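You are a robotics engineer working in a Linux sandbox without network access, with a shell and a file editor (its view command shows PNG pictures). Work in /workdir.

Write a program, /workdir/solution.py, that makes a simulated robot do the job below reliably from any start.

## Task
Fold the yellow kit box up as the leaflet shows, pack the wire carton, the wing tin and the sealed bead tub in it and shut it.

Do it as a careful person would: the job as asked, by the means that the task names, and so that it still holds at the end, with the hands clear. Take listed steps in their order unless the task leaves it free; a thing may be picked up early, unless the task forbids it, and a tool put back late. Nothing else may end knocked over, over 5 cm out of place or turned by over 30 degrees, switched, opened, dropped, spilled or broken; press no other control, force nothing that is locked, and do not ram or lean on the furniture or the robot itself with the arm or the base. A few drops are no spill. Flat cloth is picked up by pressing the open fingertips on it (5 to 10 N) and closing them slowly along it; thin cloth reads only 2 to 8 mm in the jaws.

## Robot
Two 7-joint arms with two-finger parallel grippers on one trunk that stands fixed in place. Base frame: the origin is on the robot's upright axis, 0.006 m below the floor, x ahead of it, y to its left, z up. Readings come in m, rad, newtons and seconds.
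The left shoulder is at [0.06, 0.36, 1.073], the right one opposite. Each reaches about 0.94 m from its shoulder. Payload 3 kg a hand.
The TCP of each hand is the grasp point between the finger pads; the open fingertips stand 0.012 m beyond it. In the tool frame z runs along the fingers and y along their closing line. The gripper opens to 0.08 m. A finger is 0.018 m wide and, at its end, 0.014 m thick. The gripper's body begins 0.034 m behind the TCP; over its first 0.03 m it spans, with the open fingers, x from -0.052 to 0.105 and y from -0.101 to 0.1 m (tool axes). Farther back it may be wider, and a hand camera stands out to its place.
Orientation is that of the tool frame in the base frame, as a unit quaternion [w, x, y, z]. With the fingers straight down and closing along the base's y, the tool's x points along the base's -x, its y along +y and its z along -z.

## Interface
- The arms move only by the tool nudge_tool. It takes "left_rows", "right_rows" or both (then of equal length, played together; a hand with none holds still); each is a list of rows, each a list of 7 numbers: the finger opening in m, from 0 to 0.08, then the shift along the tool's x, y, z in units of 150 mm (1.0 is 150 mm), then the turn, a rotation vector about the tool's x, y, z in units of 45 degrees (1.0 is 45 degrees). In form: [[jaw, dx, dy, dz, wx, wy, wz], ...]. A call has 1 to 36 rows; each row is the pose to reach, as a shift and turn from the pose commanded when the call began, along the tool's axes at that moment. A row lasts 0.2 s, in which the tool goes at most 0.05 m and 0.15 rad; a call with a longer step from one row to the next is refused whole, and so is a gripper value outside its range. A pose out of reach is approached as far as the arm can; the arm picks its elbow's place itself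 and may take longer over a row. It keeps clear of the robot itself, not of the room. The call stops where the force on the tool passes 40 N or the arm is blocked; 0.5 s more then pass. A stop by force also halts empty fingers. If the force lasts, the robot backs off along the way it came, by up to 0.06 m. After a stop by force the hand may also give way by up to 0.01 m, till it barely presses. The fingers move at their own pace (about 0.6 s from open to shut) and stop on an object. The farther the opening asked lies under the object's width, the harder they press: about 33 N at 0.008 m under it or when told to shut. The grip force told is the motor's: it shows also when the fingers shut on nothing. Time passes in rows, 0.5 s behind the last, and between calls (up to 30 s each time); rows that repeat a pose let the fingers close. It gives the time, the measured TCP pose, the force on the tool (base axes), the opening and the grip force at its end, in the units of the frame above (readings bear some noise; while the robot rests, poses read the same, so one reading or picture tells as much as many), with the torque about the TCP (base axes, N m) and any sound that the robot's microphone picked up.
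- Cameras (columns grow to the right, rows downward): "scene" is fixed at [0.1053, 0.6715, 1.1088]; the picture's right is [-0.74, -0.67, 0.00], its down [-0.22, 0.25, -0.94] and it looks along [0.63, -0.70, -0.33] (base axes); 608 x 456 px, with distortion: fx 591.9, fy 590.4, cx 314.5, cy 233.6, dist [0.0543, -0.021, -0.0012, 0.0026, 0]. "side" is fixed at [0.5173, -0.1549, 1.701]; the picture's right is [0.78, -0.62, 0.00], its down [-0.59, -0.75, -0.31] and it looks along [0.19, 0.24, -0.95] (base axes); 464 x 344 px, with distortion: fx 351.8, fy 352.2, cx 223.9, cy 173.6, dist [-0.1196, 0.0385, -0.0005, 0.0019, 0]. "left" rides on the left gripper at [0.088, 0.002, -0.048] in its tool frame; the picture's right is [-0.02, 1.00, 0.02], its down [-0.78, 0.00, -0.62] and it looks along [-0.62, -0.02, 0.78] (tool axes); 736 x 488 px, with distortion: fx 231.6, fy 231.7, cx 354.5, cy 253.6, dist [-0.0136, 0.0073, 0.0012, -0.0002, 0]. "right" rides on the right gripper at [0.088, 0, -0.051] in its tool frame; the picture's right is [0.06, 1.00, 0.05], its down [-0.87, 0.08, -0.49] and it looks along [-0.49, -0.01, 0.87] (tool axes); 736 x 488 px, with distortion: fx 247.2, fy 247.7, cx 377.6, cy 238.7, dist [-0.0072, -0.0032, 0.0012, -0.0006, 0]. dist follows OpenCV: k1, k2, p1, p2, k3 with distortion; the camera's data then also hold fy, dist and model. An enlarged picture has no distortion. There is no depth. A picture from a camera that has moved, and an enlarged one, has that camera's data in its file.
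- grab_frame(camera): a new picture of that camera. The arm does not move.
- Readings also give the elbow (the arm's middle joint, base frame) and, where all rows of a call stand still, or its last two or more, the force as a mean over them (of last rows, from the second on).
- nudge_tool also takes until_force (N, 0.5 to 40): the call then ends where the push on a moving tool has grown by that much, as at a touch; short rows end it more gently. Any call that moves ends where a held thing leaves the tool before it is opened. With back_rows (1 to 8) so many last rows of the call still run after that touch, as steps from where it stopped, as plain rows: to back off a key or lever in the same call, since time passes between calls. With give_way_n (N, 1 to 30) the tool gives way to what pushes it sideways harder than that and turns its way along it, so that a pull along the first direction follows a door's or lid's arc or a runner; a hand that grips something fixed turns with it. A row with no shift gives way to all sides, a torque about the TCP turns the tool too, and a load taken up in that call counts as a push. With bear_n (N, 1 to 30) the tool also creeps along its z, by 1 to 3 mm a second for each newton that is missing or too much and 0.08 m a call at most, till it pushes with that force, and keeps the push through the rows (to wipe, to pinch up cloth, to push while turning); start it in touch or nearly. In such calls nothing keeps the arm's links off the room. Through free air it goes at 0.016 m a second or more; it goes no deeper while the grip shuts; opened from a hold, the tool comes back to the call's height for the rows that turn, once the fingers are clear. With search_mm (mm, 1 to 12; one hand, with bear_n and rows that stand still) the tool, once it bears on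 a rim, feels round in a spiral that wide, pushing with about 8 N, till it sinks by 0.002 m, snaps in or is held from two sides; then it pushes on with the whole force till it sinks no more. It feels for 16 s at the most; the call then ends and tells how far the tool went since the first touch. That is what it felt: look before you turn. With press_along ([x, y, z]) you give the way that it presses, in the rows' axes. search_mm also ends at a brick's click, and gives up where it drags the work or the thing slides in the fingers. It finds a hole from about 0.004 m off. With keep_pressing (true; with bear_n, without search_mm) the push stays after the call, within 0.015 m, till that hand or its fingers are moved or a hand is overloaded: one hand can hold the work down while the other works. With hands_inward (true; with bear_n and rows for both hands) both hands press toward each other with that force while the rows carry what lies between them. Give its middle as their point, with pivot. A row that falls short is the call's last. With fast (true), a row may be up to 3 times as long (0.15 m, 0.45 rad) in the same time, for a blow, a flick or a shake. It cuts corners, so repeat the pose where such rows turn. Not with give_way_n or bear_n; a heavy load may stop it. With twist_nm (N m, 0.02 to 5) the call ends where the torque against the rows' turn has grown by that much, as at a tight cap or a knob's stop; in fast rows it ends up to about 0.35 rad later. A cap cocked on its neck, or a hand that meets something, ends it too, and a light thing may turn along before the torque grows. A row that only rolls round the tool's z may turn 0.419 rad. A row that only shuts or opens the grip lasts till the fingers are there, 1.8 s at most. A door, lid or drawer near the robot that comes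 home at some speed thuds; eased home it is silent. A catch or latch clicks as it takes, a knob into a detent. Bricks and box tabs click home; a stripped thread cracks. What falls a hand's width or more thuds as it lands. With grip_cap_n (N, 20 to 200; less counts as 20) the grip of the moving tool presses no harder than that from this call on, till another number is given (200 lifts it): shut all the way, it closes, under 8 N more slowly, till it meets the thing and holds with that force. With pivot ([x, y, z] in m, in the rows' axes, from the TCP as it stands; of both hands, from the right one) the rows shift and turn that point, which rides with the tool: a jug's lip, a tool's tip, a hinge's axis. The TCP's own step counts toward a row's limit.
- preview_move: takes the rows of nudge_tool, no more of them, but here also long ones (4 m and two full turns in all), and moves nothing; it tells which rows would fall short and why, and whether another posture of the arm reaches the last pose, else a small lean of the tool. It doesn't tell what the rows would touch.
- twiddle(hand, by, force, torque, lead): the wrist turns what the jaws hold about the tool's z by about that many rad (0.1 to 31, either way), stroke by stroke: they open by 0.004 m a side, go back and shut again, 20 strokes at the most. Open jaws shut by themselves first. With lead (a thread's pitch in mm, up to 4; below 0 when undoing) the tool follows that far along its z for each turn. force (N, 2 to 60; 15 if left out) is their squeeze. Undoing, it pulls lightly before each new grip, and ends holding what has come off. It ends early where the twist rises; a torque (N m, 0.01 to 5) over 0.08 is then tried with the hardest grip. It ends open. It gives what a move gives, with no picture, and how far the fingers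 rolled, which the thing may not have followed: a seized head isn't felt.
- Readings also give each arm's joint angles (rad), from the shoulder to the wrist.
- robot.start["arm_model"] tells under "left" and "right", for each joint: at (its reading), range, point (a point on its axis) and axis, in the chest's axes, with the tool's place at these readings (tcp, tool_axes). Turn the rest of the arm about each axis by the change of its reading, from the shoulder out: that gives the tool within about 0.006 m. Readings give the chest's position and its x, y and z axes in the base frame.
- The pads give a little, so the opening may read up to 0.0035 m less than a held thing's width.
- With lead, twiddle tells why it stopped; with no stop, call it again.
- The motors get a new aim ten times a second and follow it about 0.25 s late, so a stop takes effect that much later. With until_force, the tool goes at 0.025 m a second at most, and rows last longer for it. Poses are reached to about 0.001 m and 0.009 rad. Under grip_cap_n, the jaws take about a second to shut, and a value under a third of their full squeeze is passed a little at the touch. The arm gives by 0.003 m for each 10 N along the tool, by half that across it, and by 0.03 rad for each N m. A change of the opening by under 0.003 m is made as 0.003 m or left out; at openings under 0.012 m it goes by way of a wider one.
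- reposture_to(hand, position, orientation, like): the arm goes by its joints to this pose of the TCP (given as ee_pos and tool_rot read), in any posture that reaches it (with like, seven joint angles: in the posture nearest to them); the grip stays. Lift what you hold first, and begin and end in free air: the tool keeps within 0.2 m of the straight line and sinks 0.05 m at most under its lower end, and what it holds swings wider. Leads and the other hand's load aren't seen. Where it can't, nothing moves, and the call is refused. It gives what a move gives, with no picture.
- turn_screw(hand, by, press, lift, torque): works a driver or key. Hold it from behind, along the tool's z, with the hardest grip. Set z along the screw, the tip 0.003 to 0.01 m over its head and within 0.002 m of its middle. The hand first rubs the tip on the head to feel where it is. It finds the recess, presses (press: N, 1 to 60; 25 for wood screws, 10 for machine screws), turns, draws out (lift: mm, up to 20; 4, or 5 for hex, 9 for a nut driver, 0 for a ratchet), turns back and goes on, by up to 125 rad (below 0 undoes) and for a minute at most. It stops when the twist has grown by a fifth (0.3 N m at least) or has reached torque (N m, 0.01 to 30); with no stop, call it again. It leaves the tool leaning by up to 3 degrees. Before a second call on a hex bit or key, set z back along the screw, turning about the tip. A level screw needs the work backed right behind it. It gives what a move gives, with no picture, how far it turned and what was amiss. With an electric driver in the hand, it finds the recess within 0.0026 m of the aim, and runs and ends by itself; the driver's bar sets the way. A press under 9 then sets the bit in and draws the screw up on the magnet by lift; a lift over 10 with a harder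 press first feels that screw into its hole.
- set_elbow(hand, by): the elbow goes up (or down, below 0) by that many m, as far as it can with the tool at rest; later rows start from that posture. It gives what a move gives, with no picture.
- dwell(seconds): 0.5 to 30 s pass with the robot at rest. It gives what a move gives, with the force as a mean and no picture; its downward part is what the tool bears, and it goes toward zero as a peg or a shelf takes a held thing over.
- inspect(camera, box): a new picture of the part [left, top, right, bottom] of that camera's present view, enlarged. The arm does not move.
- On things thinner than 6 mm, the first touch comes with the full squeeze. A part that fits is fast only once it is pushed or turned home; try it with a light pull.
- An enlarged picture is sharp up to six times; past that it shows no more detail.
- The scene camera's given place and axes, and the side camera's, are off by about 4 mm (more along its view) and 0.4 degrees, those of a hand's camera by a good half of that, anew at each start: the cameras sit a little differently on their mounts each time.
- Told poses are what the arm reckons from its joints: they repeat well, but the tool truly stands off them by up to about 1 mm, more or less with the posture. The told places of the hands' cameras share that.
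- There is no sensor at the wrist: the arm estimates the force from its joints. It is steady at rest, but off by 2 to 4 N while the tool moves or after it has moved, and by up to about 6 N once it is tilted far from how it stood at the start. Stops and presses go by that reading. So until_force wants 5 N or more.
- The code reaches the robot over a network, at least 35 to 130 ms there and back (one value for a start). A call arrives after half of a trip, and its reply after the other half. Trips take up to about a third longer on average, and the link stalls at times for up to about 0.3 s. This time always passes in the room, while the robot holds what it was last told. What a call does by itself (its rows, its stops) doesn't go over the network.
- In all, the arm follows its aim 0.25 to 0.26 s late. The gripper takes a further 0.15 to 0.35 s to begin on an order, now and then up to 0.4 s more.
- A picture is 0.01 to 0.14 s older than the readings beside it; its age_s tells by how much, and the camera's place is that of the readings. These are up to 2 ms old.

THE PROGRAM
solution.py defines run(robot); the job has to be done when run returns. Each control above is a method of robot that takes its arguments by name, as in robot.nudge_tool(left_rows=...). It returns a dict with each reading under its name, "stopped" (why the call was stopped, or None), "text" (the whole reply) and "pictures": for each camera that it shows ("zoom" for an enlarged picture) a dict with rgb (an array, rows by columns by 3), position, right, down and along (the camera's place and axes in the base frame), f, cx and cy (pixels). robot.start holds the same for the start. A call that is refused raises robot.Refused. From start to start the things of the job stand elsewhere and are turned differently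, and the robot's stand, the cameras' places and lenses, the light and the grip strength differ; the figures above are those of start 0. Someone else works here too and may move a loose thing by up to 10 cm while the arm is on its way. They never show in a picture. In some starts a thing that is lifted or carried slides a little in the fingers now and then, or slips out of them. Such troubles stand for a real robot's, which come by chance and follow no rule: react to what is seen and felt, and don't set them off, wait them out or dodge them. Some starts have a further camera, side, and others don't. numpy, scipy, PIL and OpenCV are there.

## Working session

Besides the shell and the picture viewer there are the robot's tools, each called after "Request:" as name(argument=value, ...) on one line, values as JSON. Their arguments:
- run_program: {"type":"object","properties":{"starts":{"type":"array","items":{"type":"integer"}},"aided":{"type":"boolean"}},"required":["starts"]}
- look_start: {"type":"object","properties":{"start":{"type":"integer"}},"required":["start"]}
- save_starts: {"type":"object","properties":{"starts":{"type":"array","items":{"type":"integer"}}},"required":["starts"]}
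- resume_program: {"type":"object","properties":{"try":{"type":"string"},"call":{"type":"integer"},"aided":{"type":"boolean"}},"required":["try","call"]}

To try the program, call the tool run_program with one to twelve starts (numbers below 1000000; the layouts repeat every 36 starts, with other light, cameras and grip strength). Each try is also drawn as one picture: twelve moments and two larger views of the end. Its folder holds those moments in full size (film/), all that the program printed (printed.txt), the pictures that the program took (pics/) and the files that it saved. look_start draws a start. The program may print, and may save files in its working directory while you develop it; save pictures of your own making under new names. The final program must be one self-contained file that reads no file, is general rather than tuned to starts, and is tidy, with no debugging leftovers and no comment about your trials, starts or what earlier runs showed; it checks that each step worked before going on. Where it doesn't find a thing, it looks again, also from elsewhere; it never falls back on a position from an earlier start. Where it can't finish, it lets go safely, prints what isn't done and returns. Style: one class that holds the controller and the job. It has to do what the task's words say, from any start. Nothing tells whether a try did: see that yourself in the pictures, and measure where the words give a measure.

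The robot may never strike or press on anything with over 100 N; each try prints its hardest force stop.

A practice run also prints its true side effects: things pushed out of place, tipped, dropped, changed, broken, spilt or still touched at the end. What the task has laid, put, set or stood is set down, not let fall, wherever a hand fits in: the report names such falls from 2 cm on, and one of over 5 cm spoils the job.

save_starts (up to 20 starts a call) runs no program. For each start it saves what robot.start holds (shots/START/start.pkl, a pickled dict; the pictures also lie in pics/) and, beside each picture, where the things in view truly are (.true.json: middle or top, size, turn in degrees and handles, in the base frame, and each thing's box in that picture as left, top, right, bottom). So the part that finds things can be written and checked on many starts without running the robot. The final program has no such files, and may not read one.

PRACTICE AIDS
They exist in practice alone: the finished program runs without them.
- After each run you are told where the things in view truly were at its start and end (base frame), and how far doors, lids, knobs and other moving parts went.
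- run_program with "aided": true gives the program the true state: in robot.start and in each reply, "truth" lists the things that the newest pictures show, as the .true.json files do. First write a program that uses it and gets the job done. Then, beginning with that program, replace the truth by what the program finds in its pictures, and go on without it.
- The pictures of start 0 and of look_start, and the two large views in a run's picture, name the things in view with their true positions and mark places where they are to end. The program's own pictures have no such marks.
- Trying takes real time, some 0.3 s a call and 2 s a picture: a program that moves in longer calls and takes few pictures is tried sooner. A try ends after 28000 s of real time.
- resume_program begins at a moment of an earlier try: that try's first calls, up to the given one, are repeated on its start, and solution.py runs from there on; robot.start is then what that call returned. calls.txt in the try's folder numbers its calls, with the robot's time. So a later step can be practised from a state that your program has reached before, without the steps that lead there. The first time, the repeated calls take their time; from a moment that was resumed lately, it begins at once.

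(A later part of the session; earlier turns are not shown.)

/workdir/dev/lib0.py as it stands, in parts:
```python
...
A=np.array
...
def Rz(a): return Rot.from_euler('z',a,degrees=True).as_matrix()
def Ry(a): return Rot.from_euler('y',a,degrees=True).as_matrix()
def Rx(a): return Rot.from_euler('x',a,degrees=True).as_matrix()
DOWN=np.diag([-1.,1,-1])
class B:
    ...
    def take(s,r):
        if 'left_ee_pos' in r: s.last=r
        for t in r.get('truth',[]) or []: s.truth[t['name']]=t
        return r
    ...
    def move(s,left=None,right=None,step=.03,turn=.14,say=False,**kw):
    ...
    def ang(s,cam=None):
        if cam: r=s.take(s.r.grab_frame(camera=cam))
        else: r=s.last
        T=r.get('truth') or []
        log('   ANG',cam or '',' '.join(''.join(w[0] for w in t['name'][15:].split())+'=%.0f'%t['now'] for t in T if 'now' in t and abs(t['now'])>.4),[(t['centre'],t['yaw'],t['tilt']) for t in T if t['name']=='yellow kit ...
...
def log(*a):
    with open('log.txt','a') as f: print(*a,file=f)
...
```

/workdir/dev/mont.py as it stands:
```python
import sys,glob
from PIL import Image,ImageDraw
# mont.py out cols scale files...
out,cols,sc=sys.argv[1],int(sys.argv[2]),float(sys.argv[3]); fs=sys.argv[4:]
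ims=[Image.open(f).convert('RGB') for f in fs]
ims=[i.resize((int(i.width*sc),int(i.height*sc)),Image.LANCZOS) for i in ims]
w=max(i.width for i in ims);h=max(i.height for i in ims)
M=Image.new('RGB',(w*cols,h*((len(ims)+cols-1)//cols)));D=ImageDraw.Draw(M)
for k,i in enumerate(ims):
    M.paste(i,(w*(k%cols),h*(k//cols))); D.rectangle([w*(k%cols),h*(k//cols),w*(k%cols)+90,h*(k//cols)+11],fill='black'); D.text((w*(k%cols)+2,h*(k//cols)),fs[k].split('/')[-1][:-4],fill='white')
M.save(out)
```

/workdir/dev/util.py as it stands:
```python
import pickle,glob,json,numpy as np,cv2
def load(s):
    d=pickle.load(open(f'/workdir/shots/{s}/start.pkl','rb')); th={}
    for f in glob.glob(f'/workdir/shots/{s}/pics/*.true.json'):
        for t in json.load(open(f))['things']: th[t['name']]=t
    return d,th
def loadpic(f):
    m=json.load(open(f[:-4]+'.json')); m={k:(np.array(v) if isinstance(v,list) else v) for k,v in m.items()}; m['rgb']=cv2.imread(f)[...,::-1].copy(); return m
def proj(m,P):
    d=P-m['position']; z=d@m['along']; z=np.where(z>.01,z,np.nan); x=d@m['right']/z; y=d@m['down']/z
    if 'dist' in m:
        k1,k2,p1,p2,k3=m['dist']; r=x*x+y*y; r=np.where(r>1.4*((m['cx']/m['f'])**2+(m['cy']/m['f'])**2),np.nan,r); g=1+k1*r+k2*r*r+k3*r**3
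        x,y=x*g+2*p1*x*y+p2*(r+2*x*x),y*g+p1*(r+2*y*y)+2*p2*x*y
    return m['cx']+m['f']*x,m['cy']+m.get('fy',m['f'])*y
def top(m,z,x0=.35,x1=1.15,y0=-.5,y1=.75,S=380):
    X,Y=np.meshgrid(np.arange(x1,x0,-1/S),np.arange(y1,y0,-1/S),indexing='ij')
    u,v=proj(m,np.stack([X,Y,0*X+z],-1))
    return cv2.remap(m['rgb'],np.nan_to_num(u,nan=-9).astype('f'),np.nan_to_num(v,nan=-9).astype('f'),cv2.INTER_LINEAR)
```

Request:
run_program(starts=[16], aided=true)

```text
start 16: the program ran to its end; ended at 174 s after 45 calls; force stops 0; side effects: kit box is still touched; picture: runs/016_start16/film.png
truly, at the start (base frame, m): yellow kit box middle [0.682, 0.075, 0.747], turned -1.0 degrees; wire carton middle [0.741, -0.137, 0.754], turned 63.0 degrees; yellow kit box inside top [0.682, 0.077, 0.749], turned -1.0 degrees; wing tin middle [0.661, -0.159, 0.754], turned 122.0 degrees; sealed bead tub middle [0.562, -0.139, 0.756], turned 136.0 degrees; round punch middle [0.571, -0.302, 0.774], turned -73.0 degrees; round punch middle [0.612, -0.29, 0.774], turned -73.0 degrees; round punch middle [0.654, -0.277, 0.774], turned -73.0 degrees; yellow kit box left back ear middle [0.585, 0.171, 0.747], turned to 0.0 degrees (shut 90.0, open 0.0); yellow kit box left lid wing middle [0.597, 0.263, 0.747], turned to 0.0 degrees (shut 90.0, open 0.0); round punch middle [0.695, -0.265, 0.774], turned -73.0 degrees; guide plate middle [0.609, -0.454, 0.753], turned -91.0 degrees; punch stand middle [0.674, -0.271, 0.753], turned -73.0 degrees; round punch middle [0.736, -0.253, 0.774], turned -73.0 degrees; cutter die middle [0.721, -0.437, 0.771], turned -97.0 degrees; yellow kit box left side middle [0.582, 0.077, 0.747], turned to -0.0 degrees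 (shut 90.0, open 0.0)
truly, at the end (base frame, m): yellow kit box middle [0.611, 0.056, 0.747], turned -25.0 degrees; wire carton middle [0.741, -0.137, 0.754], turned 63.0 degrees; yellow kit box inside top [0.612, 0.057, 0.749], turned -25.0 degrees; wing tin middle [0.661, -0.159, 0.754], turned 122.0 degrees; sealed bead tub middle [0.562, -0.139, 0.756], turned 136.0 degrees; yellow kit box front wall middle [0.572, -0.03, 0.747], turned to 0.7 degrees (shut 90.0, open 0.0); yellow kit box left side middle [0.523, 0.097, 0.756], turned to 24.1 degrees (shut 90.0, open 0.0); yellow kit box wall top middle [0.561, -0.053, 0.748], turned to 0.0 degrees (shut 90.0, open 0.0); yellow kit box left front ear middle [0.482, 0.009, 0.756], turned to -0.1 degrees (shut 90.0, open 0.0); yellow kit box right side middle [0.701, 0.014, 0.747], turned to 0.1 degrees (shut 90.0, open 0.0); yellow kit box inner wall middle [0.55, -0.076, 0.748], turned to 0.0 degrees (shut 90.0, open 0.0); yellow kit box back wall middle [0.651, 0.141, 0.747], turned to 0.0 degrees (shut 90.0, open 0.0); yellow kit box left back ear middle [0.563, 0.182, 0.756], turned to 0.0 degrees (shut 90.0, open 0.0); yellow kit box right front ear middle [0.66, -0.074, 0.748], turned to 1.1 degrees (shut 90.0, open 0.0); yellow kit box right back ear middle [0.741, 0.099, 0.747], turned to 0.0 degrees (shut 90.0, open 0.0); yellow kit box left lid wing middle [0.609, 0.262, 0.747], turned to 0.0 degrees (shut 90.0, open 0.0)
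truly, parts that move: yellow kit box left back ear turns from 90 (shut) to 0 (open) degrees: 0 at the start, 0 to 0 on the way, 0 at the end; yellow kit box left lid wing turns from 90 (shut) to 0 (open) degrees: 0 at the start, 0 to 0 on the way, 0 at the end; yellow kit box left side turns from 90 (shut) to 0 (open) degrees: -0 at the start, -0 to 68.1 on the way, 24.1 at the end; yellow kit box back wall turns from 90 (shut) to 0 (open) degrees: -0 at the start, -1.5 to 0.1 on the way, 0 at the end; yellow kit box right side turns from 90 (shut) to 0 (open) degrees: -0 at the start, -0 to 0.1 on the way, 0.1 at the end; yellow kit box right back ear turns from 90 (shut) to 0 (open) degrees: 0 at the start, 0 to 0 on the way, 0 at the end; yellow kit box lid turns from 90 (shut) to 0 (open) degrees: 0 at the start, 0 to 0 on the way, 0 at the end; yellow kit box front wall turns from 90 (shut) to 0 (open) degrees: -0 at the start, -0 to 5 on the way, 0.7 at the end
```

```bash
cd /workdir && dev/L 100 150
```

```text
runs/016_start16 09:46:09
 l e=[-0.4,1.0,0.7] r=0.2 F=[0.4,1.4,1.6] o=0.0 
 r e=[1.0,0.2,0.3] r=0.1 F=[-0.1,-0.3,0.7] o=79.9 
   ANG right  [([0.682, 0.075, 0.747], -1.0, 0)]
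 r e=[1.1,-0.1,2.0] r=0.1 F=[-0.4,-1.1,2.8] o=79.9 
lean20 side
 r e=[1.1,0.6,2.1] r=0.2 F=[0.8,-0.6,6.1] o=79.9 
   ANG   [([0.664, 0.076, 0.747], -1.0, 0)]
 r e=[0.5,-0.4,0.1] r=0.2 F=[-1.8,-0.2,0.9] o=79.9 
   ANG right  [([0.663, 0.076, 0.747], -1.0, 0)]
 r e=[0.8,0.4,2.3] r=0.1 F=[-1.4,-1.3,6.4] o=79.9 
lean40 back
 r e=[0.9,0.2,2.3] r=0.1 F=[1.2,1.8,5.4] o=79.9 
   ANG   [([0.644, 0.077, 0.747], -2.0, 0)]
 r e=[0.6,0.1,-0.0] r=0.1 F=[-0.5,0.1,0.8] o=79.9 
   ANG right  [([0.644, 0.077, 0.747], -2.0, 0)]
 r e=[0.7,0.0,1.9] r=0.0 F=[-1.3,-1.4,3.2] o=79.9 
flat
 r e=[0.4,0.4,1.7] r=0.1 F=[0.3,-0.2,4.5] o=79.9 
   ANG   [([0.626, 0.077, 0.747], -2.0, 0)]
 r e=[0.7,0.1,0.0] r=0.1 F=[-0.4,-1.1,1.7] o=79.9 
   ANG right  [([0.626, 0.077, 0.747], -2.0, 0)]
 r e=[1.0,0.5,1.9] r=0.0 F=[-1.7,-0.3,3.7] o=79.9 
flat slow
 r e=[1.3,0.2,2.0] r=0.1 F=[1.3,0.4,5.2] o=79.9 
   ANG   [([0.605, 0.078, 0.747], -2.0, 0)]
 r e=[-0.3,0.4,-0.5] r=0.3 F=[-0.7,-1.0,-0.2] o=79.9 
 r e=[-0.3,-0.0,0.4] r=0.1 F=[-0.7,0.0,0.8] o=79.9 
   ANG   [([0.587, 0.079, 0.747], -2.0, 0)]
 r e=[0.4,-0.8,0.2] r=0.1 F=[-1.1,-0.7,-0.3] o=79.9 
   ANG   [([0.58, 0.079, 0.747], -2.0, 0)]
 r e=[0.7,0.7,0.4] r=0.1 F=[-0.9,-0.3,0.8] o=79.9 
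   ANG   [([0.575, 0.08, 0.747], -2.0, 0)]
 r e=[0.2,0.4,0.9] r=0.1 F=[-0.6,0.4,0.6] o=79.9 
   ANG   [([0.573, 0.08, 0.747], -2.0, 0)]
   ANG right  [([0.573, 0.08, 0.747], -2.0, 0)]
 r e=[1.5,0.7,4.6] r=0.0 F=[-3.6,-1.5,8.2] o=79.9 
 l e=[-0.1,0.1,-0.8] r=0.3 F=[-0.8,1.4,-3.4] o=0.0 
   ANG right ls=14 fw=5 rfe=5 bw=-2 [([0.575, 0.08, 0.753], -2.0, 5)]
 l e=[-0.6,1.2,0.5] r=0.2 F=[-4.7,4.7,0.4] o=0.0 
fold 100 0
   ANG  ls=68 fw=1 rfe=1 [([0.589, 0.075, 0.747], -10.0, 0)]
 l e=[-0.5,0.6,-0.0] r=0.1 F=[0.0,1.4,2.5] o=0.0 
   ANG  ls=32 fw=1 rfe=1 [([0.588, 0.075, 0.747], -9.0, 0)]
 l e=[-1.8,1.6,1.8] r=0.2 F=[-6.9,6.1,5.6] o=0.0 
fold 100 0
   ANG  ls=38 fw=1 rfe=1 [([0.595, 0.07, 0.747], -13.0, 0)]
 l e=[-0.6,-0.0,-0.3] r=0.1 F=[0.2,3.0,1.4] o=0.0 
   ANG  fw=1 ls=32 rfe=1 [([0.594, 0.071, 0.747], -13.0, 0)]
 l e=[-1.8,0.7,1.0] r=0.1 F=[-6.3,3.9,3.8] o=0.0 
fold 100 0
   ANG  ls=35 fw=1 rfe=1 [([0.595, 0.07, 0.747], -14.0, 0)]
 l e=[-0.4,0.5,-0.3] r=0.1 F=[2.0,1.8,1.9] o=0.0 
   ANG  fw=1 ls=32 rfe=1 [([0.595, 0.07, 0.747], -14.0, 0)]
 l e=[-1.1,0.5,1.1] r=0.3 F=[-5.4,3.1,3.4] o=0.0 
fold 100 30
   ANG  ls=35 fw=1 rfe=1 [([0.596, 0.07, 0.747], -15.0, 0)]
 l e=[-0.6,0.3,0.3] r=0.1 F=[-0.3,1.0,1.8] o=0.0 
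   ANG  fw=1 ls=32 rfe=1 [([0.596, 0.07, 0.747], -15.0, 0)]
 l e=[-1.3,0.7,1.1] r=0.1 F=[-6.6,1.9,4.0] o=0.0 
fold 100 30
   ANG  ls=34 fw=1 rfe=1 [([0.596, 0.07, 0.747], -15.0, 0)]
 l e=[0.0,-0.3,0.2] r=0.1 F=[0.6,2.1,3.2] o=0.0 
   ANG  fw=1 ls=32 rfe=1 [([0.596, 0.07, 0.747], -15.0, 0)]
 l e=[-1.9,2.2,1.8] r=0.2 F=[-5.9,7.1,4.4] o=0.0 
fold 130 0
   ANG  ls=25 fw=1 rfe=1 [([0.61, 0.057, 0.747], -23.0, 0)]
 l e=[0.0,-0.1,-0.0] r=0.0 F=[0.0,1.3,2.0] o=0.0 
   ANG  fw=1 ls=24 rfe=1 [([0.609, 0.058, 0.747], -23.0, 0)]
 l e=[-1.9,1.0,1.6] r=0.2 F=[-5.6,3.8,5.7] o=0.0 
fold 130 30
   ANG  ls=24 fw=1 rfe=1 [([0.611, 0.057, 0.747], -24.0, 0)]
 l e=[-0.2,0.1,-0.4] r=0.1 F=[0.4,2.2,1.9] o=0.0 
   ANG  fw=1 ls=24 rfe=1 [([0.611, 0.057, 0.747], -24.0, 0)]
 l e=[-1.4,0.3,1.0] r=0.2 F=[-4.3,3.5,5.3] o=0.0 
fold 130 0
   ANG  ls=23 fw=1 rfe=1 [([0.611, 0.056, 0.747], -25.0, 0)]
 l e=[0.0,0.2,-0.0] r=0.0 F=[0.6,1.9,1.8] o=0.0 
   ANG  fw=1 ls=24 rfe=1 [([0.611, 0.056, 0.747], -25.0, 0)]
   ANG scene fw=1 ls=24 rfe=1 [([0.611, 0.056, 0.747], -25.0, 0)]
```

```bash
cd /workdir && sed -n 15,22p runs/016_start16/calls.txt | cut -c1-120; cat > dev/e7.py <<'E'
def run(robot):
    b=B(robot); b.ang('right'); t=b.truth['yellow kit box']; c=A(t['centre']); Q=Rz(t['yaw'])
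    W=lambda x,y,z: c+Q@A([x,y,z-1.5])/1000
    b.move(right=[(b.cmd['right'][0]+[0,0,.1],DOWN,.08),(A([.5,-.25,.95]),Rz(60)@DOWN,.08)])
    def G(a,r=42,j=0.,y=40,dz=0):
        s,k=np.sin(np.radians(a)),np.cos(np.radians(a))
        return (W(-76.5-r*k,y,1.5+r*s+dz),Q@Ry(a-90)@Rz(-90)@DOWN,j)
    b.move(left=[G(45,90,.03,dz=80),G(10,90,.03)])
    b.move(left=[G(10,42,.03,dz=-6)])
    b.move(left=[G(10,42,0,dz=-6)]); b.ang('scene'); log(b.last['left_finger_force'],b.last['left_joint angles'])
    for a,wait in ((100,0),(100,0),(100,30),(120,0),(120,30),(126,0)):
        b.move(left=[G(u) for u in list(range(20 if not wait and a==100 and 'x' not in b.jaw else 50,a,8))+[a]]); log('fold',a,wait); b.ang(); b.jaw['x']=1
        if wait: b.take(robot.dwell(seconds=wait))
        b.move(left=[G(u) for u in list(range(a,55,-8))+[55]]+[G(55,j=.04)]*6); b.ang()
        b.move(left=[G(55)])
    b.ang('scene')
E
cat dev/lib0.py dev/e7.py > solution.py
```

```text
15 20.9 s nudge_tool
16 24.9 s nudge_tool
17 25.8 s nudge_tool
18 28.6 s nudge_tool
19 31.0 s nudge_tool
20 33.4 s nudge_tool
21 35.5 s nudge_tool
22 35.7 s grab_frame
```

Request:
resume_program(try="016_start16", call=21, aided=true)

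```text
start 16: the program crashed; ended at 44 s after 4 calls; force stops 0; side effects: none; picture: runs/017_start16/film.png
truly, at the start (base frame, m): yellow kit box middle [0.682, 0.075, 0.747], turned -1.0 degrees; wire carton middle [0.741, -0.137, 0.754], turned 63.0 degrees; yellow kit box inside top [0.682, 0.077, 0.749], turned -1.0 degrees; wing tin middle [0.661, -0.159, 0.754], turned 122.0 degrees; sealed bead tub middle [0.562, -0.139, 0.756], turned 136.0 degrees; round punch middle [0.571, -0.302, 0.774], turned -73.0 degrees; round punch middle [0.612, -0.29, 0.774], turned -73.0 degrees; round punch middle [0.654, -0.277, 0.774], turned -73.0 degrees; yellow kit box left back ear middle [0.585, 0.171, 0.747], turned to 0.0 degrees (shut 90.0, open 0.0); yellow kit box left lid wing middle [0.597, 0.263, 0.747], turned to 0.0 degrees (shut 90.0, open 0.0); round punch middle [0.695, -0.265, 0.774], turned -73.0 degrees; guide plate middle [0.609, -0.454, 0.753], turned -91.0 degrees; punch stand middle [0.674, -0.271, 0.753], turned -73.0 degrees; round punch middle [0.736, -0.253, 0.774], turned -73.0 degrees; cutter die middle [0.721, -0.437, 0.771], turned -97.0 degrees; yellow kit box left side middle [0.582, 0.077, 0.747], turned to -0.0 degrees (shut 90.0, open 0.0)
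truly, at the end (base frame, m): yellow kit box middle [0.573, 0.08, 0.747], turned -2.0 degrees; wire carton middle [0.741, -0.137, 0.754], turned 63.0 degrees; yellow kit box inside top [0.573, 0.082, 0.749], turned -2.0 degrees; wing tin middle [0.661, -0.159, 0.754], turned 122.0 degrees; sealed bead tub middle [0.562, -0.139, 0.756], turned 136.0 degrees; yellow kit box left side middle [0.474, 0.083, 0.747], turned to 0.0 degrees (shut 90.0, open 0.0); yellow kit box left back ear middle [0.477, 0.176, 0.747], turned to 0.0 degrees (shut 90.0, open 0.0); yellow kit box left front ear middle [0.471, -0.014, 0.747], turned to 0.0 degrees (shut 90.0, open 0.0); yellow kit box left lid wing middle [0.49, 0.268, 0.747], turned to 0.0 degrees (shut 90.0, open 0.0); yellow kit box back wall middle [0.576, 0.174, 0.747], turned to -0.0 degrees (shut 90.0, open 0.0); round punch middle [0.571, -0.302, 0.774], turned -73.0 degrees; round punch middle [0.612, -0.29, 0.774], turned -73.0 degrees; yellow kit box front wall middle [0.57, -0.014, 0.747], turned to 0.0 degrees (shut 90.0, open 0.0); yellow kit box lid middle [0.579, 0.263, 0.747], turned to 0.0 degrees (shut 90.0, open 0.0); round punch middle [0.654, -0.277, 0.774], turned -73.0 degrees; yellow kit box wall top middle [0.57, -0.04, 0.747], turned to 0.0 degrees (shut 90.0, open 0.0)
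truly, parts that move: yellow kit box left back ear turns from 90 (shut) to 0 (open) degrees: 0 at the start, 0 to 0 on the way, 0 at the end; yellow kit box left lid wing turns from 90 (shut) to 0 (open) degrees: 0 at the start, 0 to 0 on the way, 0 at the end; yellow kit box left side turns from 90 (shut) to 0 (open) degrees: -0 at the start, -0 to -0 on the way, 0 at the end; yellow kit box back wall turns from 90 (shut) to 0 (open) degrees: -0 at the start, -0 to -0 on the way, -0 at the end; yellow kit box right side turns from 90 (shut) to 0 (open) degrees: -0 at the start, -0 to -0 on the way, 0 at the end; yellow kit box right back ear turns from 90 (shut) to 0 (open) degrees: 0 at the start, 0 to 0 on the way, 0 at the end; yellow kit box lid turns from 90 (shut) to 0 (open) degrees: 0 at the start, 0 to 0 on the way, 0 at the end; yellow kit box front wall turns from 90 (shut) to 0 (open) degrees: -0 at the start, -0 to -0 on the way, 0 at the end
Traceback (most recent call last):
  File "solution.py", line 74, in run
    b.move(left=[G(45,90,.03,dz=80),G(10,90,.03)])
    ~~~~~~^^^^^^^^^^^^^^^^^^^^^^^^^^^^^^^^^^^^^^^^
  File "solution.py", line 50, in move
    if 'out of reach' in r['text']: s.ang('scene'); raise SystemError('reach')
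                                                    ^^^^^^^^^^^^^^^^^^^^^^^^^^
SystemError: reach
```

```bash
cd /workdir && dev/L 100 170
```

```text
runs/017_start16 09:47:59
   ANG right  [([0.573, 0.08, 0.747], -2.0, 0)]
 r e=[-0.1,-0.3,-1.6] r=0.1 F=[-0.6,0.6,1.2] o=79.9 
 l e=[15.9,-0.6,74.9] r=20.6 F=[1.1,2.8,2.8] o=29.9  left hand out of reach, approached as far as the arm can: row 15 (row 15: the arm would meet the robot's body; short 
   ANG scene  [([0.573, 0.08, 0.747], -2.0, 0)]
```

```bash
cd /workdir && ls runs/017_start16/pics runs/017_start16/film; python3 -c "
from PIL import Image; print(Image.open('runs/017_start16/film.png').size)"
```

```text
runs/017_start16/film:
00_0s.png
01_6s.png
02_6s.png
03_13s.png
04_19s.png
05_25s.png
06_25s.png
07_31s.png
08_40s.png
09_44s.png
10_44s.png
11_44s.png

runs/017_start16/pics:
028_right.json
028_right.png
032_scene.json
032_scene.png
(1280, 1000)
```

View /workdir/runs/017_start16/film.png

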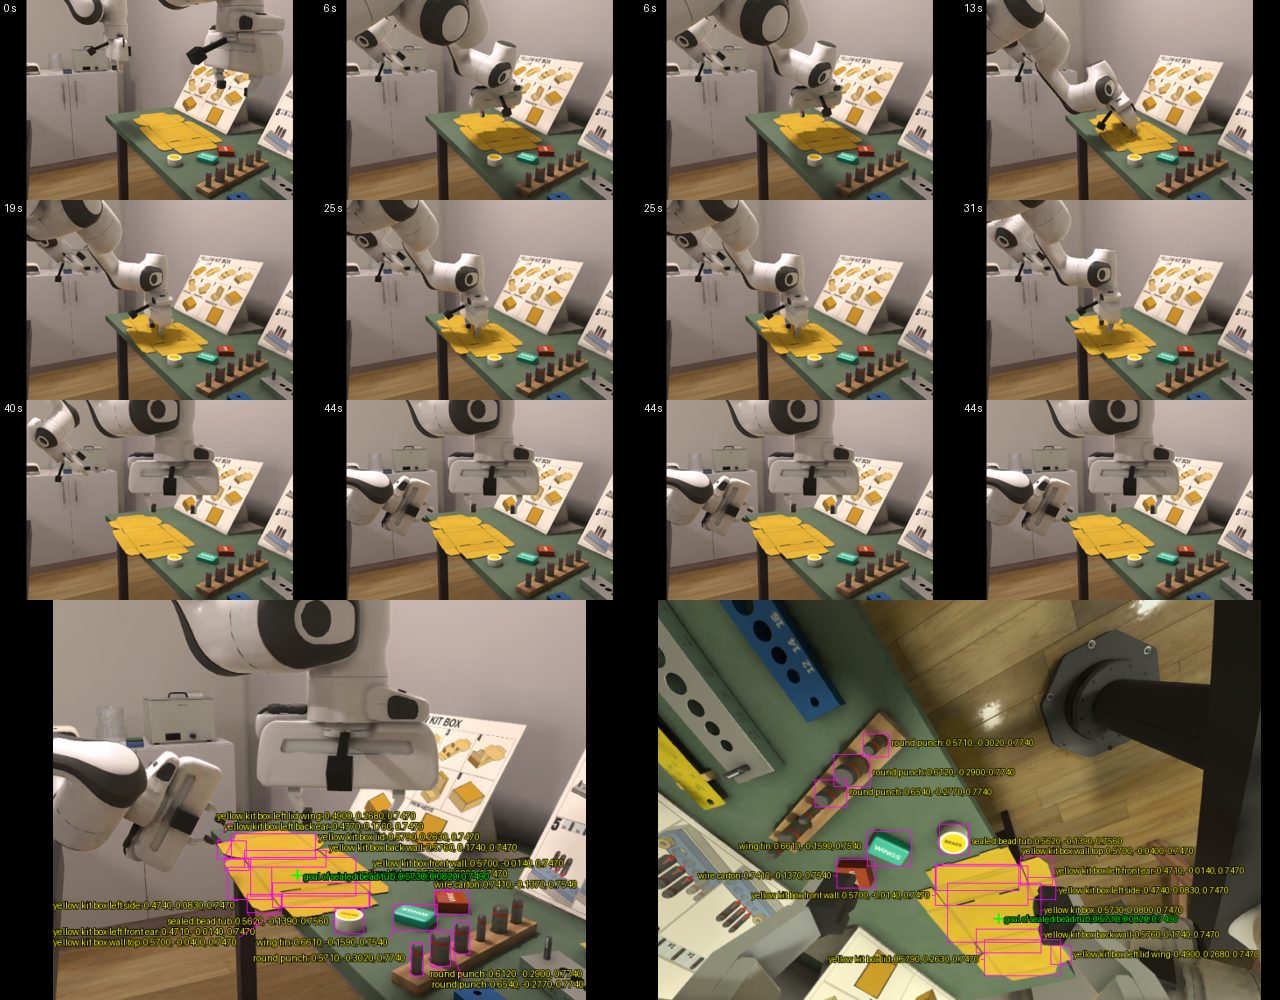

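```bash
cd /workdir && cat > dev/e8.py <<'E'
def run(robot):
    b=B(robot)
    b.move(left=[(A([.45,.35,.98]),DOWN,.08)],right=[(A([.45,-.35,.98]),DOWN,.08)])
    first=0
    for h,s in(('left',1),('right',-1)):
      for x in(.41,.46,.54):
        for yf in(-.11,.07,.25):
          out=[]
          for diag in(0,20,40):
            for el in(0,15,30):
              p=A([x,yf+s*.118,.75]); R=Rx(-s*(90-el))@Ry(-diag)@DOWN
              p0,R0=b.cmd[h]
              rows=[[.03,*map(float,R0.T@(q-p0)/.15),*map(float,Rot.from_matrix(R0.T@R).as_rotvec()/(np.pi/4))] for q in (p-R[:,2]*.04+[0,0,.1],p-R[:,2]*.04,p)]
              r=robot.preview_move(**{h+'_rows':rows}); T=r['text']
              k='B' if "robot's body" in T else 'S' if 'stretched' in T else 'O' if 'other arm' in T else 'J' if 'joint' in T else 'x' if 'short' in T else '.'
              if k not in b.jaw: b.jaw[k]=1; log(k,T,list(r))
              out.append(k)
            out.append(' ')
          log(h,x,yf,''.join(out))
E
cat dev/lib0.py dev/e8.py > solution.py
```

```text
(no output)
```

Request:
run_program(starts=[16], aided=true)

```text
start 16: the program ran to its end; ended at 22 s after 163 calls; force stops 0; side effects: none; picture: runs/018_start16/film.png
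truly, at the start (base frame, m): yellow kit box middle [0.682, 0.075, 0.747], turned -1.0 degrees; wire carton middle [0.741, -0.137, 0.754], turned 63.0 degrees; yellow kit box inside top [0.682, 0.077, 0.749], turned -1.0 degrees; wing tin middle [0.661, -0.159, 0.754], turned 122.0 degrees; sealed bead tub middle [0.562, -0.139, 0.756], turned 136.0 degrees; round punch middle [0.571, -0.302, 0.774], turned -73.0 degrees; round punch middle [0.612, -0.29, 0.774], turned -73.0 degrees; round punch middle [0.654, -0.277, 0.774], turned -73.0 degrees; yellow kit box left back ear middle [0.585, 0.171, 0.747], turned to 0.0 degrees (shut 90.0, open 0.0); yellow kit box left lid wing middle [0.597, 0.263, 0.747], turned to 0.0 degrees (shut 90.0, open 0.0); round punch middle [0.695, -0.265, 0.774], turned -73.0 degrees; guide plate middle [0.609, -0.454, 0.753], turned -91.0 degrees; punch stand middle [0.674, -0.271, 0.753], turned -73.0 degrees; round punch middle [0.736, -0.253, 0.774], turned -73.0 degrees; cutter die middle [0.721, -0.437, 0.771], turned -97.0 degrees; yellow kit box left side middle [0.582, 0.077, 0.747], turned to -0.0 degrees (shut 90.0, open 0.0)
truly, at the end (base frame, m): yellow kit box middle [0.682, 0.075, 0.747], turned -1.0 degrees; wire carton middle [0.741, -0.137, 0.754], turned 63.0 degrees; yellow kit box inside top [0.682, 0.077, 0.749], turned -1.0 degrees; wing tin middle [0.661, -0.159, 0.754], turned 122.0 degrees; sealed bead tub middle [0.562, -0.139, 0.756], turned 136.0 degrees; round punch middle [0.571, -0.302, 0.774], turned -73.0 degrees; round punch middle [0.612, -0.29, 0.774], turned -73.0 degrees; yellow kit box left lid wing middle [0.597, 0.263, 0.747], turned to 0.0 degrees (shut 90.0, open 0.0); guide plate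 middle [0.609, -0.454, 0.753], turned -91.0 degrees; round punch middle [0.654, -0.277, 0.774], turned -73.0 degrees; yellow kit box left back ear middle [0.585, 0.171, 0.747], turned to 0.0 degrees (shut 90.0, open 0.0); punch stand middle [0.674, -0.271, 0.753], turned -73.0 degrees; round punch middle [0.695, -0.265, 0.774], turned -73.0 degrees; yellow kit box lid flap middle [0.688, 0.343, 0.747], turned to 0.0 degrees (shut 90.0, open 0.0); yellow kit box lid middle [0.686, 0.258, 0.747], turned to 0.0 degrees (shut 90.0, open 0.0); cutter die middle [0.721, -0.437, 0.771], turned -97.0 degrees
truly, parts that move: yellow kit box left back ear turns from 90 (shut) to 0 (open) degrees: 0 at the start, 0 to 0 on the way, 0 at the end; yellow kit box left lid wing turns from 90 (shut) to 0 (open) degrees: 0 at the start, 0 to 0 on the way, 0 at the end; yellow kit box left side turns from 90 (shut) to 0 (open) degrees: -0 at the start, -0 to -0 on the way, -0 at the end; yellow kit box lid flap turns from 90 (shut) to 0 (open) degrees: 0 at the start, 0 to 0 on the way, 0 at the end; yellow kit box lid turns from 90 (shut) to 0 (open) degrees: 0 at the start, 0 to 0 on the way, 0 at the end
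```

```bash
cd /workdir && dev/L 100 500
```

```text
runs/018_start16 09:49:13
 l e=[-0.7,0.1,0.4] r=0.0 F=[0.1,0.2,0.6] o=79.9 
 r e=[-0.3,0.7,-0.4] r=0.1 F=[0.3,-0.3,0.6] o=79.9 
. every row is in reach ['stopped', 'text', 'every row is in reach', 'truth', 'pictures']
J left hand would fall short: row 1, 2, 3 (row 1: joint 5 at its end (1 is at the shoulder); short by 0.056 m and 0.209 rad; another posture of the arm reaches the last pose) ['stopped', 'text', 'left hand would fall short', 'truth', 'pictures']
left 0.41 -0.11 ... ... ..J 
left 0.41 0.07 ... ... ... 
left 0.41 0.25 ... ... ... 
left 0.46 -0.11 ... ... ..J 
left 0.46 0.07 ... ... ... 
left 0.46 0.25 ... ... ... 
left 0.54 -0.11 ... ... ... 
left 0.54 0.07 ... ... ... 
left 0.54 0.25 ... ... ... 
right 0.41 -0.11 ... ... ... 
right 0.41 0.07 ... ... ..J 
B right hand would fall short: row 1, 2, 3 (row 1: the arm would meet the robot's body; short by 0.055 m and 0.14 rad; another posture of the arm reaches the last pose) ['stopped', 'text', 'right hand would fall short', 'truth', 'pictures']
right 0.41 0.25 ... ... JJB 
right 0.46 -0.11 ... ... ... 
right 0.46 0.07 ... ... ..J 
right 0.46 0.25 ... ... .JB 
right 0.54 -0.11 ... ... ... 
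right 0.54 0.07 ... ... ... 
right 0.54 0.25 ... ... .JJ 
```

```bash
cd /workdir && python3 dev/mont.py pics/m.png 5 0.5 $(for s in $(seq 0 19); do echo shots/$s/pics/000_left.png; done) && python3 -c "
import sys; sys.path.insert(0,'dev')
from util import *
for s in range(20):
    d,th=load(s); b=th['yellow kit box']; c=np.array(b['centre'])
    f=lambda n:(np.round((np.array(th[n]['centre'])-c)[:2]*1000).astype(int).tolist() if n in th else None)
    print(s,c.tolist(),b['yaw'],[f(n) for n in('wire carton','wing tin','sealed bead tub','punch stand')],th.get('punch stand',{}).get('yaw'),np.round(d['left_ee_pos'],2).tolist(),np.round(d['right_ee_pos'],2).tolist())
print(th['punch stand'],[k for k in th if 'kit' not in k])
" | sed 's/, /,/g'
```

```text
0 [0.711,0.131,0.747] 30.0 [[-82,-195],[136,-217],[34,-238],None] None [0.57,0.19,0.99] [0.46,-0.23,0.98]
1 [0.721,0.296,0.743] -4.0 [[47,-250],[-69,-227],[-78,-318],[51,-375]] -69.0 [0.48,0.35,1.08] [0.54,-0.09,0.98]
2 [0.691,-0.034,0.744] -5.0 [[81,-227],[2,-211],[-84,-213],[-5,-319]] -97.0 [0.51,0.12,1.06] [0.46,-0.3,1.02]
3 [0.677,0.138,0.745] 31.0 [[78,-276],[-61,-184],[-19,-261],[45,-358]] -92.0 [0.48,0.25,0.98] [0.63,-0.23,1.05]
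4 [0.712,0.112,0.746] 26.0 [[26,-272],[150,-209],[-99,-240],None] None [0.61,0.23,1.01] [0.57,-0.32,1.07]
5 [0.653,0.149,0.739] 12.0 [[82,-243],[-55,-223],[154,-250],None] None [0.57,0.28,1.0] [0.53,-0.21,1.02]
6 [0.679,0.296,0.751] -2.0 [[-29,-229],[115,-291],[56,-201],None] None [0.51,0.44,0.99] [0.51,-0.1,1.02]
7 [0.724,0.073,0.733] 9.0 [[-30,-239],[-122,-227],[-158,-122],[-40,-312]] -95.0 [0.57,0.26,1.05] [0.58,-0.24,0.99]
8 [0.691,0.188,0.747] 166.0 [[87,-325],[-41,-350],[213,-341],None] None [0.54,0.18,1.02] [0.53,-0.19,1.02]
9 [0.67,0.113,0.744] 28.0 [[108,-275],[-98,-239],[40,-260],None] None [0.6,0.24,1.0] [0.59,-0.28,1.04]
10 [0.68,0.112,0.736] -1.0 [[128,-169],[28,-276],[-80,-228],None] None [0.62,0.2,0.98] [0.58,-0.33,1.01]
11 [0.707,0.1,0.747] 5.0 [[81,-260],[-123,-242],[10,-226],[3,-344]] -91.0 [0.49,0.16,1.06] [0.5,-0.19,1.05]
12 [0.701,0.07,0.743] 21.0 [[-62,-210],[-6,-295],[130,-278],None] None [0.62,0.12,1.01] [0.54,-0.24,0.99]
13 [0.716,0.117,0.746] -2.0 [[-16,-211],[-84,-202],[-149,-162],[-12,-311]] -97.0 [0.59,0.23,1.04] [0.58,-0.29,1.01]
14 [0.725,0.122,0.741] -6.0 [[-159,-183],[-19,-284],[-93,-208],[-51,-359]] -96.0 [0.51,0.19,1.04] [0.47,-0.25,1.0]
15 [0.709,0.189,0.735] 10.0 [[33,-216],[126,-213],[-87,-227],[38,-300]] -86.0 [0.46,0.31,0.97] [0.58,-0.17,0.99]
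16 [0.682,0.075,0.747] -1.0 [[59,-212],[-21,-234],[-120,-214],[-8,-346]] -73.0 [0.49,0.22,0.99] [0.59,-0.35,1.01]
17 [0.735,0.202,0.75] 12.0 [[95,-272],[-35,-265],[-133,-251],[13,-389]] -87.0 [0.51,0.32,1.0] [0.54,-0.16,1.04]
18 [0.677,-0.111,0.737] 12.0 [[145,-190],[-129,-127],[74,-182],None] None [0.6,0.02,1.03] [0.47,-0.43,1.02]
19 [0.718,0.16,0.746] 13.0 [[-45,-294],[55,-267],[-70,-213],[7,-375]] -89.0 [0.6,0.34,1.04] [0.63,-0.26,1.01]
{'name': 'punch stand','centre': [0.725,-0.215,0.752],'size': [0.043,0.268,0.016],'yaw': -89.0,'tilt': 0,'foot_top_z': [0.744,0.76],'box': [-40,120,91,286]} ['wire carton','wing tin','sealed bead tub','round punch','punch stand','guide plate','cutter die']
```

View /workdir/pics/m.png

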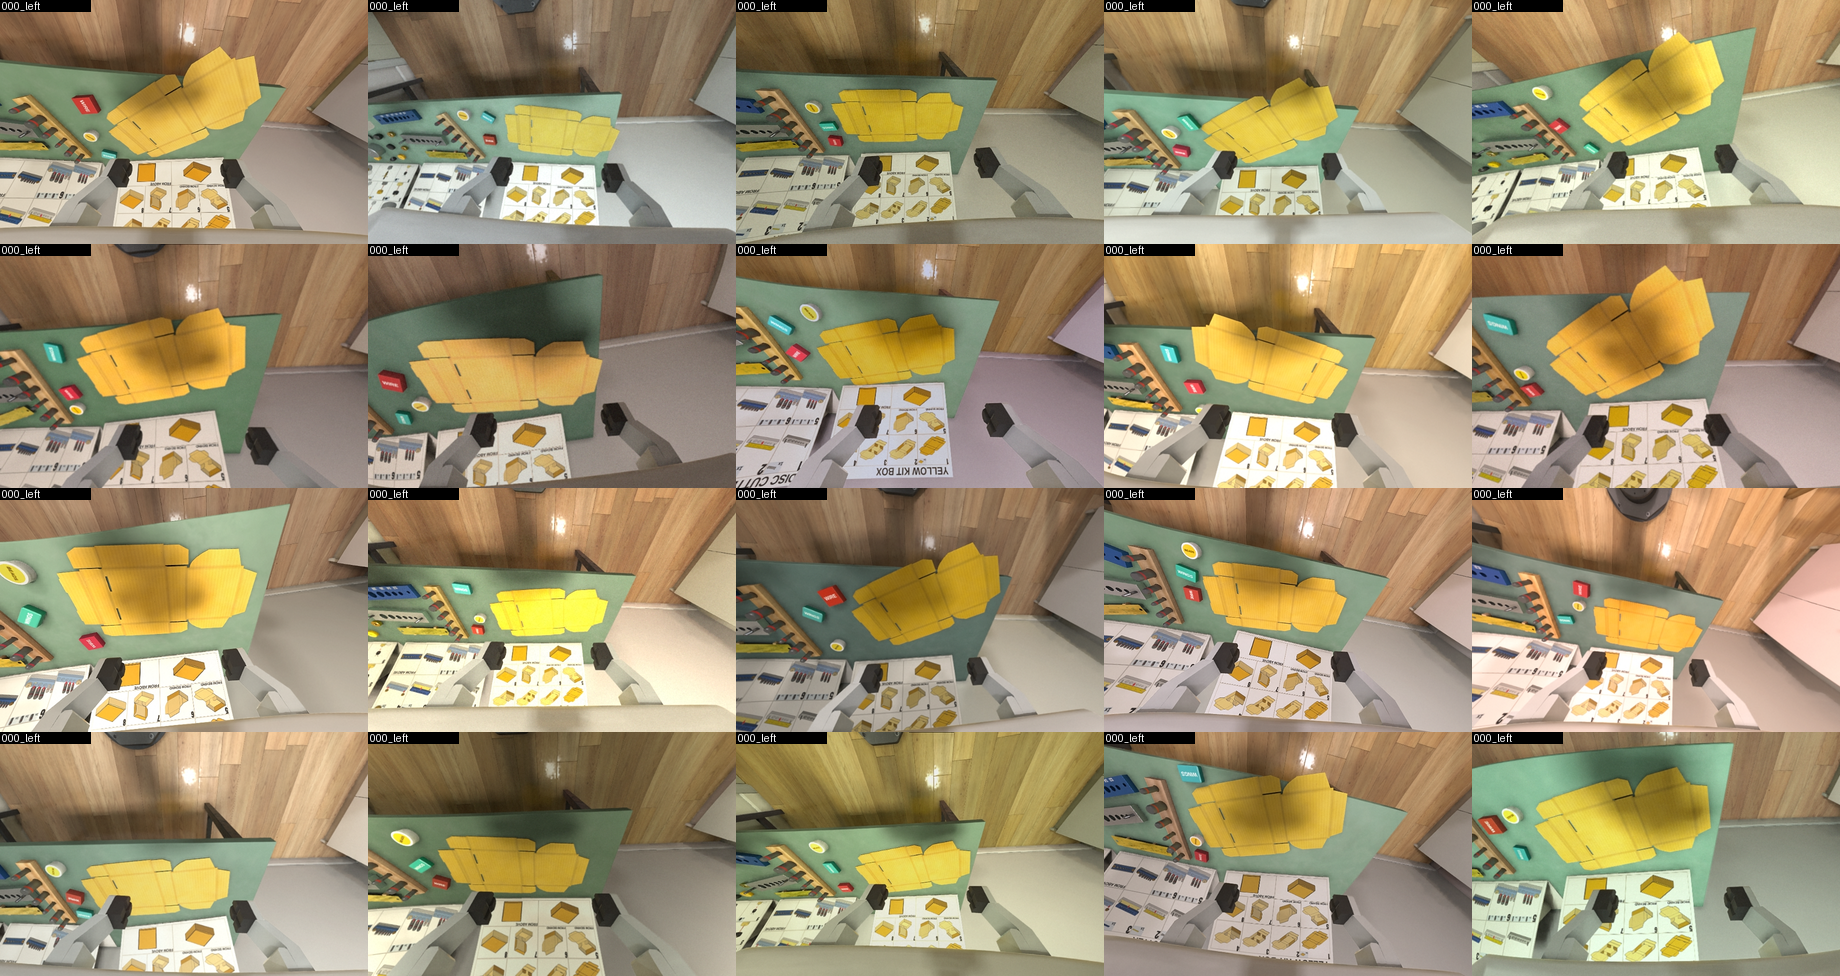

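```bash
cd /workdir
cat > dev/core.py <<'E'
import numpy as np
from scipy.spatial.transform import Rotation as Rot
A=lambda *v: np.array(v if len(v)>1 else v[0],float)
np.set_printoptions(precision=1,suppress=True,linewidth=200)
def Rz(a): return Rot.from_euler('z',a,degrees=True).as_matrix()
def Ry(a): return Rot.from_euler('y',a,degrees=True).as_matrix()
def Rx(a): return Rot.from_euler('x',a,degrees=True).as_matrix()
sin=lambda a:np.sin(np.radians(a)); cos=lambda a:np.cos(np.radians(a))
wrap=lambda a,m=0:(a-m+180)%360-180+m
FLIP=np.diag([1.,-1,-1]); UP=A(0,0,1)
HANDS=('left','right'); SIDE={'left':1,'right':-1}; OTHER={'left':'right','right':'left'}
def aim(cam,lean=0,toward=0): return Rz(toward)@Ry(lean)@Rz(cam-toward)@FLIP
def log(*a):
    with open('log.txt','a') as f: print(*a,file=f)
class Halt(Exception): pass
class Core:
    def __init__(s,robot):
        s.r=robot; s.last=robot.start; s.cmd={}; s.truth={}; s.take(robot.start)
        for h in HANDS: s.cmd[h]=s.meas(h)
        s.jaw={h:(0 if s.last[h+'_finger_force']>8 else min(80,max(0,1000*s.last[h+'_opening']))) for h in HANDS}
        s.table=745.4; s.edge=A(487,80); s.edge_yaw=0.
    def take(s,r):
        if 'left_ee_pos' in r: s.last=r
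        for t in r.get('truth',[]) or []: s.truth[t['name']]=t
        return r
    def meas(s,h):
        w,x,y,z=s.last[h+'_tool_rot']; return 1000*A(s.last[h+'_ee_pos']),Rot.from_quat([x,y,z,w]).as_matrix()
    def go(s,W,step=30,turn=.14,quiet=False,**kw):
        P={h:[] for h in W}; cur={h:(*s.cmd[h],s.jaw[h]) for h in W}
        for i in range(len(next(iter(W.values())))):
            k=max(1,*(int(np.ceil(max(np.linalg.norm(W[h][i][0]-cur[h][0])/step,Rot.from_matrix(cur[h][1].T@W[h][i][1]).magnitude()/turn))) for h in W))
            for h in W:
                p,R,j=W[h][i]; p0,R0,j0=cur[h]; rv=Rot.from_matrix(R0.T@R).as_rotvec(); j=j0 if j is None else j
                P[h]+=[(p0+u*(p-p0),R0@Rot.from_rotvec(rv*u).as_matrix(),j) for u in np.arange(1,k+1)/k]; cur[h]=(p,R,j)
        N=len(next(iter(P.values())))
        for a in range(0,N,36):
            args={}
            for h in W:
                p0,R0=s.cmd[h]
                args[h+'_rows']=[[j/1000,*map(float,R0.T@(p-p0)/150),*map(float,Rot.from_matrix(R0.T@R).as_rotvec()/(np.pi/4))] for p,R,j in P[h][a:a+36]]
            r=s.take(s.r.nudge_tool(**args,**kw)); far='out of reach' in r['text']
            for h in W:
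                p,R,j=P[h][min(N,a+36)-1]; s.cmd[h]=(p,R); s.jaw[h]=j; e=s.meas(h)[0]-p
                ex=[l[:200] for l in r['text'].split('\n') if not l.startswith(('left_','right_','chest','time','stop'))]
                if not quiet or ex or r['stopped']: log(f" {h[0]} e={e} F={A(r[h+'_contact_force'])} o={r[h+'_opening']*1000:.1f}/{r[h+'_finger_force']:.0f}",(r['stopped'] or '')[:120],*ex)
                if r['stopped'] or far or 'bear_n' in kw: s.cmd[h]=s.meas(h)
            if far or r['stopped'] and 'until_force' not in kw: raise Halt(r['stopped'] or 'reach')
            if r['stopped']: break
        return r
    def split(s,h,R):
        z=-R[:,2]; ax=np.cross(UP,z); n=np.linalg.norm(ax); tilt=ax/max(n,1e-9)*np.arctan2(n,z[2])
        x=Rot.from_rotvec(-tilt).apply(R[:,0]); return tilt,wrap(np.degrees(np.arctan2(x[1],x[0])),180-62*SIDE[h])
    def fly(s,h,pose,over=110):
        p,R,j=pose; p0,R0=s.cmd[h]; z=s.table+over
        a,b=A(*p0[:2],max(p0[2],z)),A(*p[:2],max(p[2],z)); (t0,y0),(t1,y1)=s.split(h,R0),s.split(h,R)
        n=int(1+abs(y1-y0)/40+np.linalg.norm(t1-t0)/.7)
        s.go({h:[(a,R0,None)]+[(a+u*(b-a),Rot.from_rotvec(t0+u*(t1-t0)).as_matrix()@aim(y0+u*(y1-y0)),j) for u in np.arange(1,n+1)/n]+[pose]},step=45,quiet=True)
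    def park(s,h,over=110): s.fly(h,(A(480,s.c[1]*.5+SIDE[h]*330,s.table+230),aim(180-60*SIDE[h]),80),over)
    def at(s,x,y,z=0): return A(*s.c,s.table)+Rz(s.yaw)@A(x,y,z)
    def pose(s,p,R,j=None,o=(0,0,12)):
        R=Rz(s.yaw)@R; return s.at(*p)-R@A(o),R,j
    def ang(s,cam=None):
        r=s.take(s.r.grab_frame(camera=cam)) if cam else s.last; T=r.get('truth') or []
        log('   ANG',cam or '',' '.join(sorted(''.join(w[0] for w in t['name'][15:].split())+'=%.0f'%t['now'] for t in T if 'now' in t and abs(t['now'])>.9)),*[(*t['centre'],t['yaw'],t['tilt']) for t in T if t['name']=='yellow kit box'])
    def locate(s,cam='side'):
        s.ang(cam); t=s.truth['yellow kit box']; s.c=1000*A(t['centre'][:2]); s.yaw=t['yaw']
    def wait(s,t): s.take(s.r.dwell(seconds=t))
def run(robot):
    j=Job(robot)
    try: j.locate(); j.main()
    except Halt as e: log('HALT',e)
    for c in('scene','side','left','right'): j.ang(c)
E
cat > dev/j1.py <<'E'
class Job(Core):
    def drag(s,h,com,yaw,cam):
        for i in range(7):
            c0=s.at(0,51)[:2]; d=com-c0; a=wrap(yaw-s.yaw)
            if np.linalg.norm(d)<6 and abs(a)<3: break
            k=min(1.4,120/max(1,np.linalg.norm(d)),70/max(1,abs(a))); log('drag',d*k,a*k)
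            c0=c0-.19*k*d
            P=lambda u,z:(A(*(c0+u*k*d),s.table+z+12),aim(cam+(u-.5)*k*a),80)
            s.fly(h,P(0,10),20); s.go({h:[P(0,0),P(0,0),P(1,0),P(1,0),P(1,20)]},step=15,quiet=True); s.locate(None)
    def main(s):
        s.park('right')
        s.drag('left',A(600,170),-10,180); s.drag('left',A(550,150),-90,180); s.drag('left',A(550,80),-90,180)
        s.locate()
        def G(a,r=42,j=0.,y=-45,dz=0,dg=20):
            return s.pose((-76.5-r*cos(a),y,1.5+r*sin(a)+dz),Ry(a-90)@aim(-90,dg,-90),j,(0,0,0))
        s.fly('left',G(0,80,30,-60)); s.go({'left':[G(0,42,30)]}); s.go({'left':[G(0)]}); s.ang('scene'); a0=0
        for a,wait in ((100,0),(100,0),(100,30),(120,0),(120,30),(126,0)):
            s.go({'left':[G(u) for u in list(range(a0,a,8))+[a]]}); log('fold',a,wait); s.ang(); a0=56
            if wait: s.wait(wait)
            s.go({'left':[G(u) for u in list(range(a,55,-8))+[55]]+[G(55,j=40)]*6},quiet=True); s.ang()
            s.go({'left':[G(55)]},quiet=True)
E
cat dev/core.py dev/j1.py > solution.py
```

```text
(no output)
```

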